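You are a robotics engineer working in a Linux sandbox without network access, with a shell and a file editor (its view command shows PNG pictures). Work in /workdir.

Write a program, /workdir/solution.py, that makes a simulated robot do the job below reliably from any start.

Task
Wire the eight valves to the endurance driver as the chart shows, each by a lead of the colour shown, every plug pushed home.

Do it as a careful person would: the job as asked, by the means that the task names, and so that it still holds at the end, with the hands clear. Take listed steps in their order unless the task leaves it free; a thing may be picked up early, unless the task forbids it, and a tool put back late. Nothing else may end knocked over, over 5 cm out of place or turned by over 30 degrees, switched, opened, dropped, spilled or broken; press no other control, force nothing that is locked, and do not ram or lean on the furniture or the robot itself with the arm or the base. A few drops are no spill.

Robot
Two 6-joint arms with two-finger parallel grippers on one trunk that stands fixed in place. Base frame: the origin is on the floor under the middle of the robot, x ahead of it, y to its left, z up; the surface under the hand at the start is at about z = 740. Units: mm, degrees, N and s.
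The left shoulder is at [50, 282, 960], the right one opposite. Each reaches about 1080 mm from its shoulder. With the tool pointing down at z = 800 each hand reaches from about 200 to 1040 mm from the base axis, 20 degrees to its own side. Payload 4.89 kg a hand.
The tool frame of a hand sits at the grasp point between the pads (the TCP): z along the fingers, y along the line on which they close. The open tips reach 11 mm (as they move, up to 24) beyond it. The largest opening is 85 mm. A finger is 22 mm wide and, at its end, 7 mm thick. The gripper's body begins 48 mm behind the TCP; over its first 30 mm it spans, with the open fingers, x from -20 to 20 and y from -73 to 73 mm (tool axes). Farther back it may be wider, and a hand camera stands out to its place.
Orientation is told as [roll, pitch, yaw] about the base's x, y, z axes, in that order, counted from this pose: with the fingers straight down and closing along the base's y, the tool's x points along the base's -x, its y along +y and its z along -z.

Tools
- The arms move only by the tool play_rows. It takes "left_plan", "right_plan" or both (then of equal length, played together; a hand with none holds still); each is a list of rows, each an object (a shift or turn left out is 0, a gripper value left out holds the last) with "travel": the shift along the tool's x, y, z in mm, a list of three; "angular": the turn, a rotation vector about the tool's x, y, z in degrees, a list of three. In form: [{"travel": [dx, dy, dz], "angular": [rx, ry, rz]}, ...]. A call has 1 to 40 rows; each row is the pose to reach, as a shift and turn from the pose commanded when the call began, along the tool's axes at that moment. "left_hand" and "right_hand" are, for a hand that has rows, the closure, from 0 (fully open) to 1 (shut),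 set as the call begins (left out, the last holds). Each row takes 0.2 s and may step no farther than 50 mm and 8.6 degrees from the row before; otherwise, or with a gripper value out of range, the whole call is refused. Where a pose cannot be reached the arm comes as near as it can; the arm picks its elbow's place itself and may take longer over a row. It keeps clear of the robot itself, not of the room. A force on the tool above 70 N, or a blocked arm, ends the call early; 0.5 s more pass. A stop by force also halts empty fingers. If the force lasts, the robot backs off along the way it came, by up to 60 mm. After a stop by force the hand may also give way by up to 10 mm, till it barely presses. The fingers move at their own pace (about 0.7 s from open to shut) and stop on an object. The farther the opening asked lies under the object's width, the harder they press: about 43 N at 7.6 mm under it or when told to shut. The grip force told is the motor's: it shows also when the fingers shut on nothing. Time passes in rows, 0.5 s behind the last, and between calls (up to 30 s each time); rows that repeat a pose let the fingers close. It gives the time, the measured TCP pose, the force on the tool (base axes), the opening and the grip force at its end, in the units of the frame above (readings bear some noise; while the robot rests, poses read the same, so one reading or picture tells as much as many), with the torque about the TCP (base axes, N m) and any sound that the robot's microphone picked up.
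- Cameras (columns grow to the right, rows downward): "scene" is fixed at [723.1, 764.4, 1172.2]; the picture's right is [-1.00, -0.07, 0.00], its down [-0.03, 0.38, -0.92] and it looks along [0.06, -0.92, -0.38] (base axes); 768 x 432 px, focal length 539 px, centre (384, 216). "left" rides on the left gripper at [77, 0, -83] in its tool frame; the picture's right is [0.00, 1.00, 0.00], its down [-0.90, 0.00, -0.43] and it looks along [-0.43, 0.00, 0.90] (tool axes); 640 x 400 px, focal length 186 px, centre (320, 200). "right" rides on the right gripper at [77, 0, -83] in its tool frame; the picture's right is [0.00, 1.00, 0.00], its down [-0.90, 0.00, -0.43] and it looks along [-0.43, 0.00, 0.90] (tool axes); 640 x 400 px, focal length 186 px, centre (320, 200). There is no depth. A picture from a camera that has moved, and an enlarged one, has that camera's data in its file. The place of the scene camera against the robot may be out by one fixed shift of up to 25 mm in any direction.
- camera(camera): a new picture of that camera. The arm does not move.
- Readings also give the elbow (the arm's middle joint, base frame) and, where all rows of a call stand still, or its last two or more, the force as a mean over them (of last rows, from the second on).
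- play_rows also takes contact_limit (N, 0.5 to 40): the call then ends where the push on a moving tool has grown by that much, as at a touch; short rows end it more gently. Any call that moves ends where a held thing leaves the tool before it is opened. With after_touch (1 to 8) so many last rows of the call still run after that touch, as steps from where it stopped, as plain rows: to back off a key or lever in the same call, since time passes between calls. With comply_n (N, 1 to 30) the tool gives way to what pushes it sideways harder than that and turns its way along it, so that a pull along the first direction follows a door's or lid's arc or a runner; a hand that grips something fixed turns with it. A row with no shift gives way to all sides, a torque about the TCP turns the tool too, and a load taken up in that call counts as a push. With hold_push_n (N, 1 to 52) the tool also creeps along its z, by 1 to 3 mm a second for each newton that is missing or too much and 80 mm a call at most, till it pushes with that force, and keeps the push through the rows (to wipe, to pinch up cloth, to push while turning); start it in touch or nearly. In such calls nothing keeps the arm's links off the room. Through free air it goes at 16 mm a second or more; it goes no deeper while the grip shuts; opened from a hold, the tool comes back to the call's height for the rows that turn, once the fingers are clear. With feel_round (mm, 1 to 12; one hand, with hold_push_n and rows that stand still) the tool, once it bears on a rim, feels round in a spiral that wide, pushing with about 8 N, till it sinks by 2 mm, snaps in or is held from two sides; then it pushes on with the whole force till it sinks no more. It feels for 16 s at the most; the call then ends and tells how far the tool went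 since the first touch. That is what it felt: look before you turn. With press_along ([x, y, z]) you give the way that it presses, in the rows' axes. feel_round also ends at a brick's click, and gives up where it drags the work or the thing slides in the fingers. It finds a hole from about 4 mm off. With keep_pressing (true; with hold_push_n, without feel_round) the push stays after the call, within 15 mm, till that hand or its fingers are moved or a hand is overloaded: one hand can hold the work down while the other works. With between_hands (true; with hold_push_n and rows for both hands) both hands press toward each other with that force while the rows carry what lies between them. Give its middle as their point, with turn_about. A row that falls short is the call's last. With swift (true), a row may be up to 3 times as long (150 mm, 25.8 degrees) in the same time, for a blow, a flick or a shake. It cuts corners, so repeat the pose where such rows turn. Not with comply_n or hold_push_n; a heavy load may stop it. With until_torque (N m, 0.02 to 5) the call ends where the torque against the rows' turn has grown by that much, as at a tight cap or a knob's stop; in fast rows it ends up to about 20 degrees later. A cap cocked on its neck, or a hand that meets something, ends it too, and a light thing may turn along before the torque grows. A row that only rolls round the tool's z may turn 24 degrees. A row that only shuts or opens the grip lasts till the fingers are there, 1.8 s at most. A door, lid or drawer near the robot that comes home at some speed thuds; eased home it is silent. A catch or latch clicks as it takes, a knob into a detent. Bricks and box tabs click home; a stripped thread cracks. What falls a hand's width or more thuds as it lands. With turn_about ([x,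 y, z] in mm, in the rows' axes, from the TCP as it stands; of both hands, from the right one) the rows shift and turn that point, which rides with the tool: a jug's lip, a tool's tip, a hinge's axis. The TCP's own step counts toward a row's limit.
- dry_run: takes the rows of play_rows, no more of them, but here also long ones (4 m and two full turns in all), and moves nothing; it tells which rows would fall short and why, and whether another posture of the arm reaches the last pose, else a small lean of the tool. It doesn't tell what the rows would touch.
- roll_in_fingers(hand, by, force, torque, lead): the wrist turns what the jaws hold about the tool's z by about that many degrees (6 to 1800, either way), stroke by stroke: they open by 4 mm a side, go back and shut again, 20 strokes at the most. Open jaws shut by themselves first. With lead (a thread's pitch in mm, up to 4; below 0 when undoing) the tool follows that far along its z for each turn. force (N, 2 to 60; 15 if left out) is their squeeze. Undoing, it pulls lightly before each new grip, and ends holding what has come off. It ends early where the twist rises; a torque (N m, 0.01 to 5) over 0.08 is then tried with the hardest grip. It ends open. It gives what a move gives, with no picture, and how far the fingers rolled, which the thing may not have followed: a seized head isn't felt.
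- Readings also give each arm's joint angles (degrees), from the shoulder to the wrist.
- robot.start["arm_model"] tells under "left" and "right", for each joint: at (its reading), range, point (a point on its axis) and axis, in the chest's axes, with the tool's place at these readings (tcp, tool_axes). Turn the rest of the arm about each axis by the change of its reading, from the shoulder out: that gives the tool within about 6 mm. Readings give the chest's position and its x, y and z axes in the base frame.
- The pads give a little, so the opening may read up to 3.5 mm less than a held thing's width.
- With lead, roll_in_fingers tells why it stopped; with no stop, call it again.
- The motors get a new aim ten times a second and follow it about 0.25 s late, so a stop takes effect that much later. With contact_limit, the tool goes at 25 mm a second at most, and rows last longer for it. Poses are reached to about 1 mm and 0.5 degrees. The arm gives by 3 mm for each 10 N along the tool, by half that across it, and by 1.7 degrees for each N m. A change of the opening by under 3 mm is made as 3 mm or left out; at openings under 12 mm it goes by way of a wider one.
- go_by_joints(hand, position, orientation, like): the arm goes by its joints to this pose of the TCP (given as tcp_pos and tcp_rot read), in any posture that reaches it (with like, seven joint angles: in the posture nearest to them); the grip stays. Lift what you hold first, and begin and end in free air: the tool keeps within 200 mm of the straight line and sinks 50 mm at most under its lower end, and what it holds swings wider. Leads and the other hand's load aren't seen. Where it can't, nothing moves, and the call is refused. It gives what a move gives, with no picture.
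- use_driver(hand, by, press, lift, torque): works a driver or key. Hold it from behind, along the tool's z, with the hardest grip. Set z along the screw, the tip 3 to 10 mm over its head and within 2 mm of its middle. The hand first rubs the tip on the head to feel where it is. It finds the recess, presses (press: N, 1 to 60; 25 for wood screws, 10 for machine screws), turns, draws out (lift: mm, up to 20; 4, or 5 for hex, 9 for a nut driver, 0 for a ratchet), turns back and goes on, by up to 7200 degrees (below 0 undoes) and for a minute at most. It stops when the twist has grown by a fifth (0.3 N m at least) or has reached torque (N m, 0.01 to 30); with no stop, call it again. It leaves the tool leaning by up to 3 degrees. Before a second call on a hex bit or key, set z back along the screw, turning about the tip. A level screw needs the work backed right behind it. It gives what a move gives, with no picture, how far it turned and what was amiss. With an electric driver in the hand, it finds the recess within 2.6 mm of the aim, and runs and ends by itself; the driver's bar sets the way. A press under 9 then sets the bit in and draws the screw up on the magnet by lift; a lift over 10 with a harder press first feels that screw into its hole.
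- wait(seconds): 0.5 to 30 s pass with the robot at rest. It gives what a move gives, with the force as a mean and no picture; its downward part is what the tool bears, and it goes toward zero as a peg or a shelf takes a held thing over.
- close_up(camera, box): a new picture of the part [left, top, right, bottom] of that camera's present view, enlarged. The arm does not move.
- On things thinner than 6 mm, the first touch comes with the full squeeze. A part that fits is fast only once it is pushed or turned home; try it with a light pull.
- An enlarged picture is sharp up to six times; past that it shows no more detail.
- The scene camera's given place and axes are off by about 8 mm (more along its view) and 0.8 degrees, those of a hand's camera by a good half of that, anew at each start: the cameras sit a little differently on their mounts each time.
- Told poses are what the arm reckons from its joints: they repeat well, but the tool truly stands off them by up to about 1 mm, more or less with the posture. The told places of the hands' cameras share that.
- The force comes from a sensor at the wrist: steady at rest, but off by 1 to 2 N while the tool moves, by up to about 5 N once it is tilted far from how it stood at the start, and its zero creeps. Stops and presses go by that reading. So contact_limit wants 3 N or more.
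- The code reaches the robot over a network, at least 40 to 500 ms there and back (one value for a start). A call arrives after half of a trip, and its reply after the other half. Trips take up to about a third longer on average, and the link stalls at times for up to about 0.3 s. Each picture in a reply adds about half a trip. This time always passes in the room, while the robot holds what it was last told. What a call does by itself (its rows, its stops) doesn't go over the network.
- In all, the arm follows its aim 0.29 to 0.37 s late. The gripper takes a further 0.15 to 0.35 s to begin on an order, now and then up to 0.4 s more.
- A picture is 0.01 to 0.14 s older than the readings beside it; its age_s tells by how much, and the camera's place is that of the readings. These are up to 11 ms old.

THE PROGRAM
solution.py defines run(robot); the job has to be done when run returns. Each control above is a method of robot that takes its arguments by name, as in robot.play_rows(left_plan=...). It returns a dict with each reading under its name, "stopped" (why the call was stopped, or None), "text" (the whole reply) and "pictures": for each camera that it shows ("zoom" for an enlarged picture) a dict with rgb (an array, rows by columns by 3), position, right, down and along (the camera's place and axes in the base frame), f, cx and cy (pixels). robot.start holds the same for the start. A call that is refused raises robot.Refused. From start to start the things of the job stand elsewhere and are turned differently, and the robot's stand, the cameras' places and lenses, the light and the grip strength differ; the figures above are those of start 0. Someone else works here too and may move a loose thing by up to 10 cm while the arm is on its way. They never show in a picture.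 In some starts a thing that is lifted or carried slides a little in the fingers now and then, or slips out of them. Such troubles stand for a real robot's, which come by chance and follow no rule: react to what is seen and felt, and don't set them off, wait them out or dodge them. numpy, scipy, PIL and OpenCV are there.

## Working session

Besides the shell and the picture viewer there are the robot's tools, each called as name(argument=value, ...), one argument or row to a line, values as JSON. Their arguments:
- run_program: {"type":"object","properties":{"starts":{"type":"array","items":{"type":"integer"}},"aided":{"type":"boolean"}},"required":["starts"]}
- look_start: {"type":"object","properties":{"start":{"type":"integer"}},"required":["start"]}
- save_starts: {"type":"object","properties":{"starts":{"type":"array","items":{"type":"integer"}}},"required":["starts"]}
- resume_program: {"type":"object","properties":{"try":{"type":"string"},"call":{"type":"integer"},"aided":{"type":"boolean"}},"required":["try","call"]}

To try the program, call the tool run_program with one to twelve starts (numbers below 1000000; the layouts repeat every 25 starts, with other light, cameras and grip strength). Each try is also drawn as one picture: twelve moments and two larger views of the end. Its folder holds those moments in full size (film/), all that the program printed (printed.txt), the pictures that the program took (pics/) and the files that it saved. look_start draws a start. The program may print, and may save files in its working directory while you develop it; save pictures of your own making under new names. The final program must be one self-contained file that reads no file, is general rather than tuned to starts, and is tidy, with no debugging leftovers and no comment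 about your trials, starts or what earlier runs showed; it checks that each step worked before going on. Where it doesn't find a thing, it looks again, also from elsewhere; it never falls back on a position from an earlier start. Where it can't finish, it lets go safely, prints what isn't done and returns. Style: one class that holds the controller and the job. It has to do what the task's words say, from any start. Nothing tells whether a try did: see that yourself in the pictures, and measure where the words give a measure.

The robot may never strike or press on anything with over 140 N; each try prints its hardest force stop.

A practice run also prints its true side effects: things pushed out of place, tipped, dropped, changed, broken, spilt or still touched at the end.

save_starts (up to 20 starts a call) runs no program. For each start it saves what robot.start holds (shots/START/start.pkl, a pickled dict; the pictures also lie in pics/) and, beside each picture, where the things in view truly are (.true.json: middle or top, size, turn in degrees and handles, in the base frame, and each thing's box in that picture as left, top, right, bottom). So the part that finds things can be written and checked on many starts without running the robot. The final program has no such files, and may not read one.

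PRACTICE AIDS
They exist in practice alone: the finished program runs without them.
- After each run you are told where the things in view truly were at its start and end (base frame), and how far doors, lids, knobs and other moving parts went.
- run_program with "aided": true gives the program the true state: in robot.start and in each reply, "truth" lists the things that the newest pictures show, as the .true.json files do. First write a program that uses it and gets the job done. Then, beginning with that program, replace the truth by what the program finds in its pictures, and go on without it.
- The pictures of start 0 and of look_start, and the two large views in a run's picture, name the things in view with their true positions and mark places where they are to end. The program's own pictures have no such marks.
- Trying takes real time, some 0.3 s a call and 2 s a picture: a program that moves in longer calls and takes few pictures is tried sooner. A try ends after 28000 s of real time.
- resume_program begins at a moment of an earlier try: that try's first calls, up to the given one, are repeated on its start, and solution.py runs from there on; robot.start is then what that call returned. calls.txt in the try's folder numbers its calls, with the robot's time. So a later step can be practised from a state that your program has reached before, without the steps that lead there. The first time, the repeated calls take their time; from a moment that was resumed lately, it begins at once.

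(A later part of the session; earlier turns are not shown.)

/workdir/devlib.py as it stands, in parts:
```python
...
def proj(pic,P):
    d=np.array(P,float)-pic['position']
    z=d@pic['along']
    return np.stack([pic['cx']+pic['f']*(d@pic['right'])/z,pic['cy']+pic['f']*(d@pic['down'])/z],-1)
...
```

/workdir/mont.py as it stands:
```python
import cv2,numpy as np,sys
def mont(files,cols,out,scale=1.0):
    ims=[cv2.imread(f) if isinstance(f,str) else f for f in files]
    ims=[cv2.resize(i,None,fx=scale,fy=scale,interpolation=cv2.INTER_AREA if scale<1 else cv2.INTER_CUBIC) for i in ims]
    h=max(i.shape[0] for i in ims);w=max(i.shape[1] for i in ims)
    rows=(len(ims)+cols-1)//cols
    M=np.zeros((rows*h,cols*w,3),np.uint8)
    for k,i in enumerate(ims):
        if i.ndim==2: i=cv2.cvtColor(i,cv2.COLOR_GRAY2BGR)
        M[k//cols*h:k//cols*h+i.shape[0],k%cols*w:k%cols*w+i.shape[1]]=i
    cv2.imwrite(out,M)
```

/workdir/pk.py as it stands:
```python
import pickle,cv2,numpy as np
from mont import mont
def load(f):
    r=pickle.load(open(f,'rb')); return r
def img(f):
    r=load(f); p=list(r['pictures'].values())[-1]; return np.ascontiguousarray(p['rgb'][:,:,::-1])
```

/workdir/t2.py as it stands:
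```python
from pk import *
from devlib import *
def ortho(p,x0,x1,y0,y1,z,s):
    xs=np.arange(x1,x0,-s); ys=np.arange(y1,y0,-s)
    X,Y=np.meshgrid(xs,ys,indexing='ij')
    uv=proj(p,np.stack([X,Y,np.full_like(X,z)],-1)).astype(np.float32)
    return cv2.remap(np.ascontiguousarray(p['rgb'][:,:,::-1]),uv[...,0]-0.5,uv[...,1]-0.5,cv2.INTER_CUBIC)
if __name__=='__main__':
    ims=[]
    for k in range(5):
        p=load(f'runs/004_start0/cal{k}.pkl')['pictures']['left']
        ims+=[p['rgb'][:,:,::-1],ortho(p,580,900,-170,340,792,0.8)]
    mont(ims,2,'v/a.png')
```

View /workdir/v/a.png

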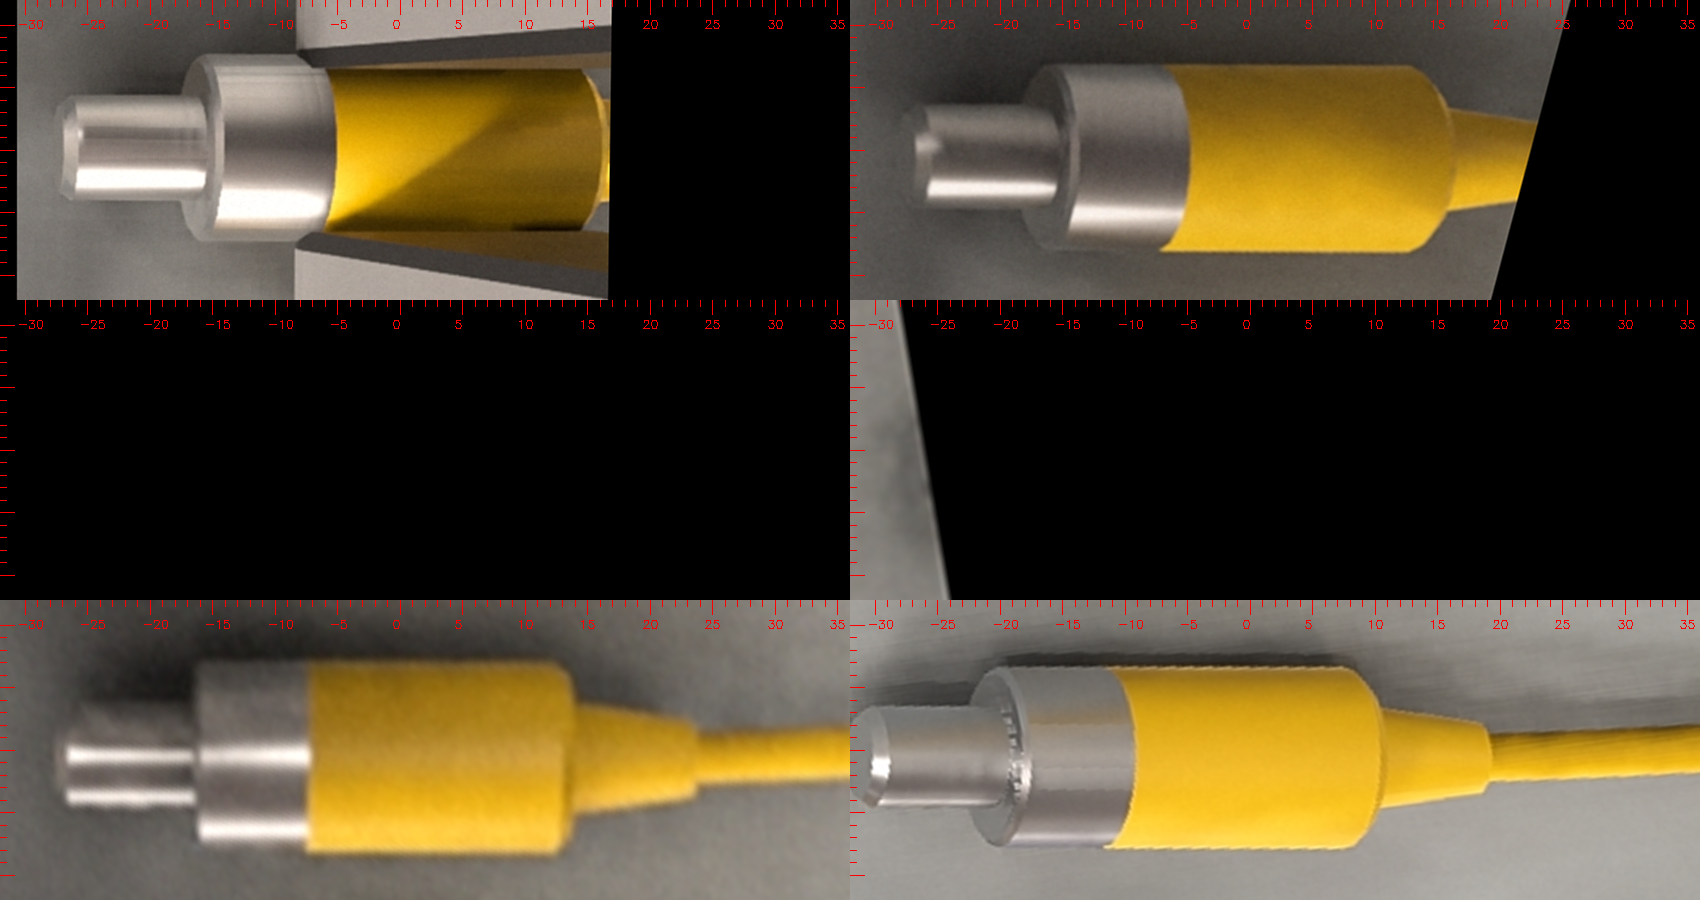

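View /workdir/v/b.png

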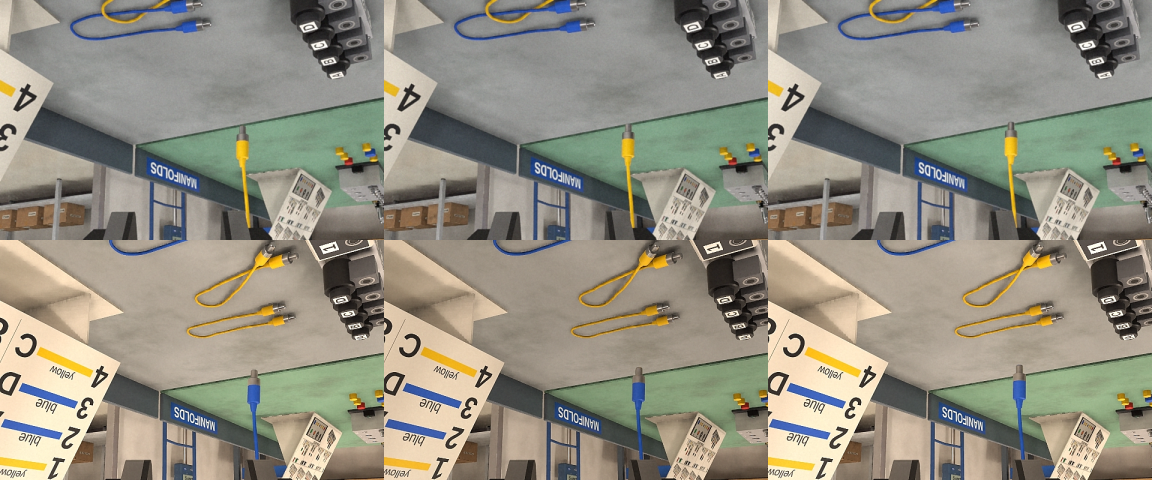

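```bash
cd /workdir; cat > t5.py <<'E'
from pk import *
from devlib import *
import json
from t2 import ortho
ims=[]
for i in range(25):
    d=load(f'shots/{i}/start.pkl'); out=[]
    for c in ('left','right'):
        p=d['pictures'][c]; im=p['rgb'].astype(float)
        col={'y':[],'b':[]}
        for t in json.load(open(f'shots/{i}/pics/000_{c}.true.json'))['things']:
            if 'plug' in t['name'] and 'box' in t:
                l,tp,r,b=t['box']; px=im[tp:b,l:r].reshape(-1,3)
                if len(px)<20: continue
                s=(px[:,0]-px[:,2])*(1 if t['name'][0]=='y' else -1)
                col[t['name'][0]].append(px[np.argsort(-s)[:12]].mean(0))
        uv=proj(p,[[640,p['position'][1],740]])[0].astype(int)
        out.append('T%s'%np.median(im[uv[1]-3:uv[1]+3,200:440].reshape(-1,3),0).astype(int)+''.join(' %s%s'%(k,np.median(v,0).astype(int)) for k,v in col.items() if v))
    print(i,*out)
    ims.append(np.maximum(ortho(d['pictures']['left'],540,820,-450,550,792,1.6),ortho(d['pictures']['right'],540,820,-450,550,792,1.6)))
mont(ims,3,'v/a.png')
E
python3 t5.py
```

```text
0 T[141 138 132] y[222 171  48] b[ 50  78 155] T[154 155 153] y[228 180  30] b[ 54  95 192]
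1 T[163 156 146] y[244 195  80] b[ 60  86 160] T[165 153 149] y[244 186  49] b[ 59  88 177]
2 T[139 130 120] y[215 162  61] b[ 60  76 141] T[127 122 117] y[199 152  38] b[ 47  72 138]
3 T[130 133 135] y[215 172  48] b[ 46  77 163] T[116 118 118] y[185 144  32] b[ 41  68 142]
4 T[126 138 141] y[205 176  45] b[ 47  86 180] T[161 157 154] y[229 176  44] b[ 64  87 164]
5 T[135 124 113] y[216 157  44] b[ 49  71 138] T[129 117 110] y[216 153  23] b[ 43  69 143]
6 T[137 137 140] y[201 157  42] b[ 44  75 163] T[123 119 117] y[190 142  33] b[ 51  75 146]
7 T[115 114 108] y[203 157  44] b[ 43  73 120] T[136 136 136] y[230 178  30] b[ 50  88 182]
8 T[134 130 127] y[222 172  42] b[ 47  74 151] T[162 157 154] y[229 174  33] b[ 58  93 183]
9 T[132 127 120] y[203 157  61] b[ 52  72 134] T[131 116 105] y[200 140  26] b[ 44  63 124]
10 T[149 147 137] y[215 169  70] b[ 61  82 145] T[157 147 133] y[226 166  22] b[ 49  82 157]
11 T[139 144 146] y[214 174  53] b[ 48  80 165] T[125 126 127] y[183 145  27] b[ 38  68 144]
12 T[135 137 133] y[212 170  54] b[ 48  77 155] T[129 133 130] y[213 171  39] b[ 46  82 170]
13 T[154 156 151] y[243 197  66] b[ 55  85 164] T[146 142 140] y[216 166  40] b[ 50  82 165]
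14 T[137 136 134] y[210 174  66] b[ 50  78 154] T[183 174 173] y[249 198  46] b[ 63  97 195]
15 T[152 152 151] y[232 183  60] b[ 55  90 183] T[139 139 138] y[216 168  39] b[ 47  80 169]
16 T[136 136 135] y[203 160  48] b[ 45  72 145] T[144 152 159] y[205 168  45] b[ 47  85 176]
17 T[113 116 115] y[157 128  53] b[ 49  64 116] T[131 130 128] y[182 141  38] b[ 42  66 135]
18 T[120 122 118] y[179 144  40] b[ 40  67 139] T[131 128 126] y[201 154  31] b[ 43  73 152]
19 T[168 163 152] y[247 192  51] b[ 57  86 168] T[152 143 135] y[210 157  44] b[ 50  78 152]
20 T[146 139 133] y[228 177  73] b[ 65  84 152] T[137 137 135] y[210 166  31] b[ 47  79 164]
21 T[129 123 119] y[199 149  55] b[ 48  66 127] T[127 123 122] y[149 123  71] b[ 43  69 141]
22 T[123 116 104] y[182 137  41] b[ 43  61 111] T[129 122 111] y[197 148  39] b[ 50  70 128]
23 T[111 118 122] y[179 151  36] b[ 33  61 136] T[146 147 149] y[230 182  34] b[ 48  85 181]
24 T[141 133 127] y[221 170  75] b[ 58  74 131] T[148 143 137] y[234 178  41] b[ 55  80 156]
```

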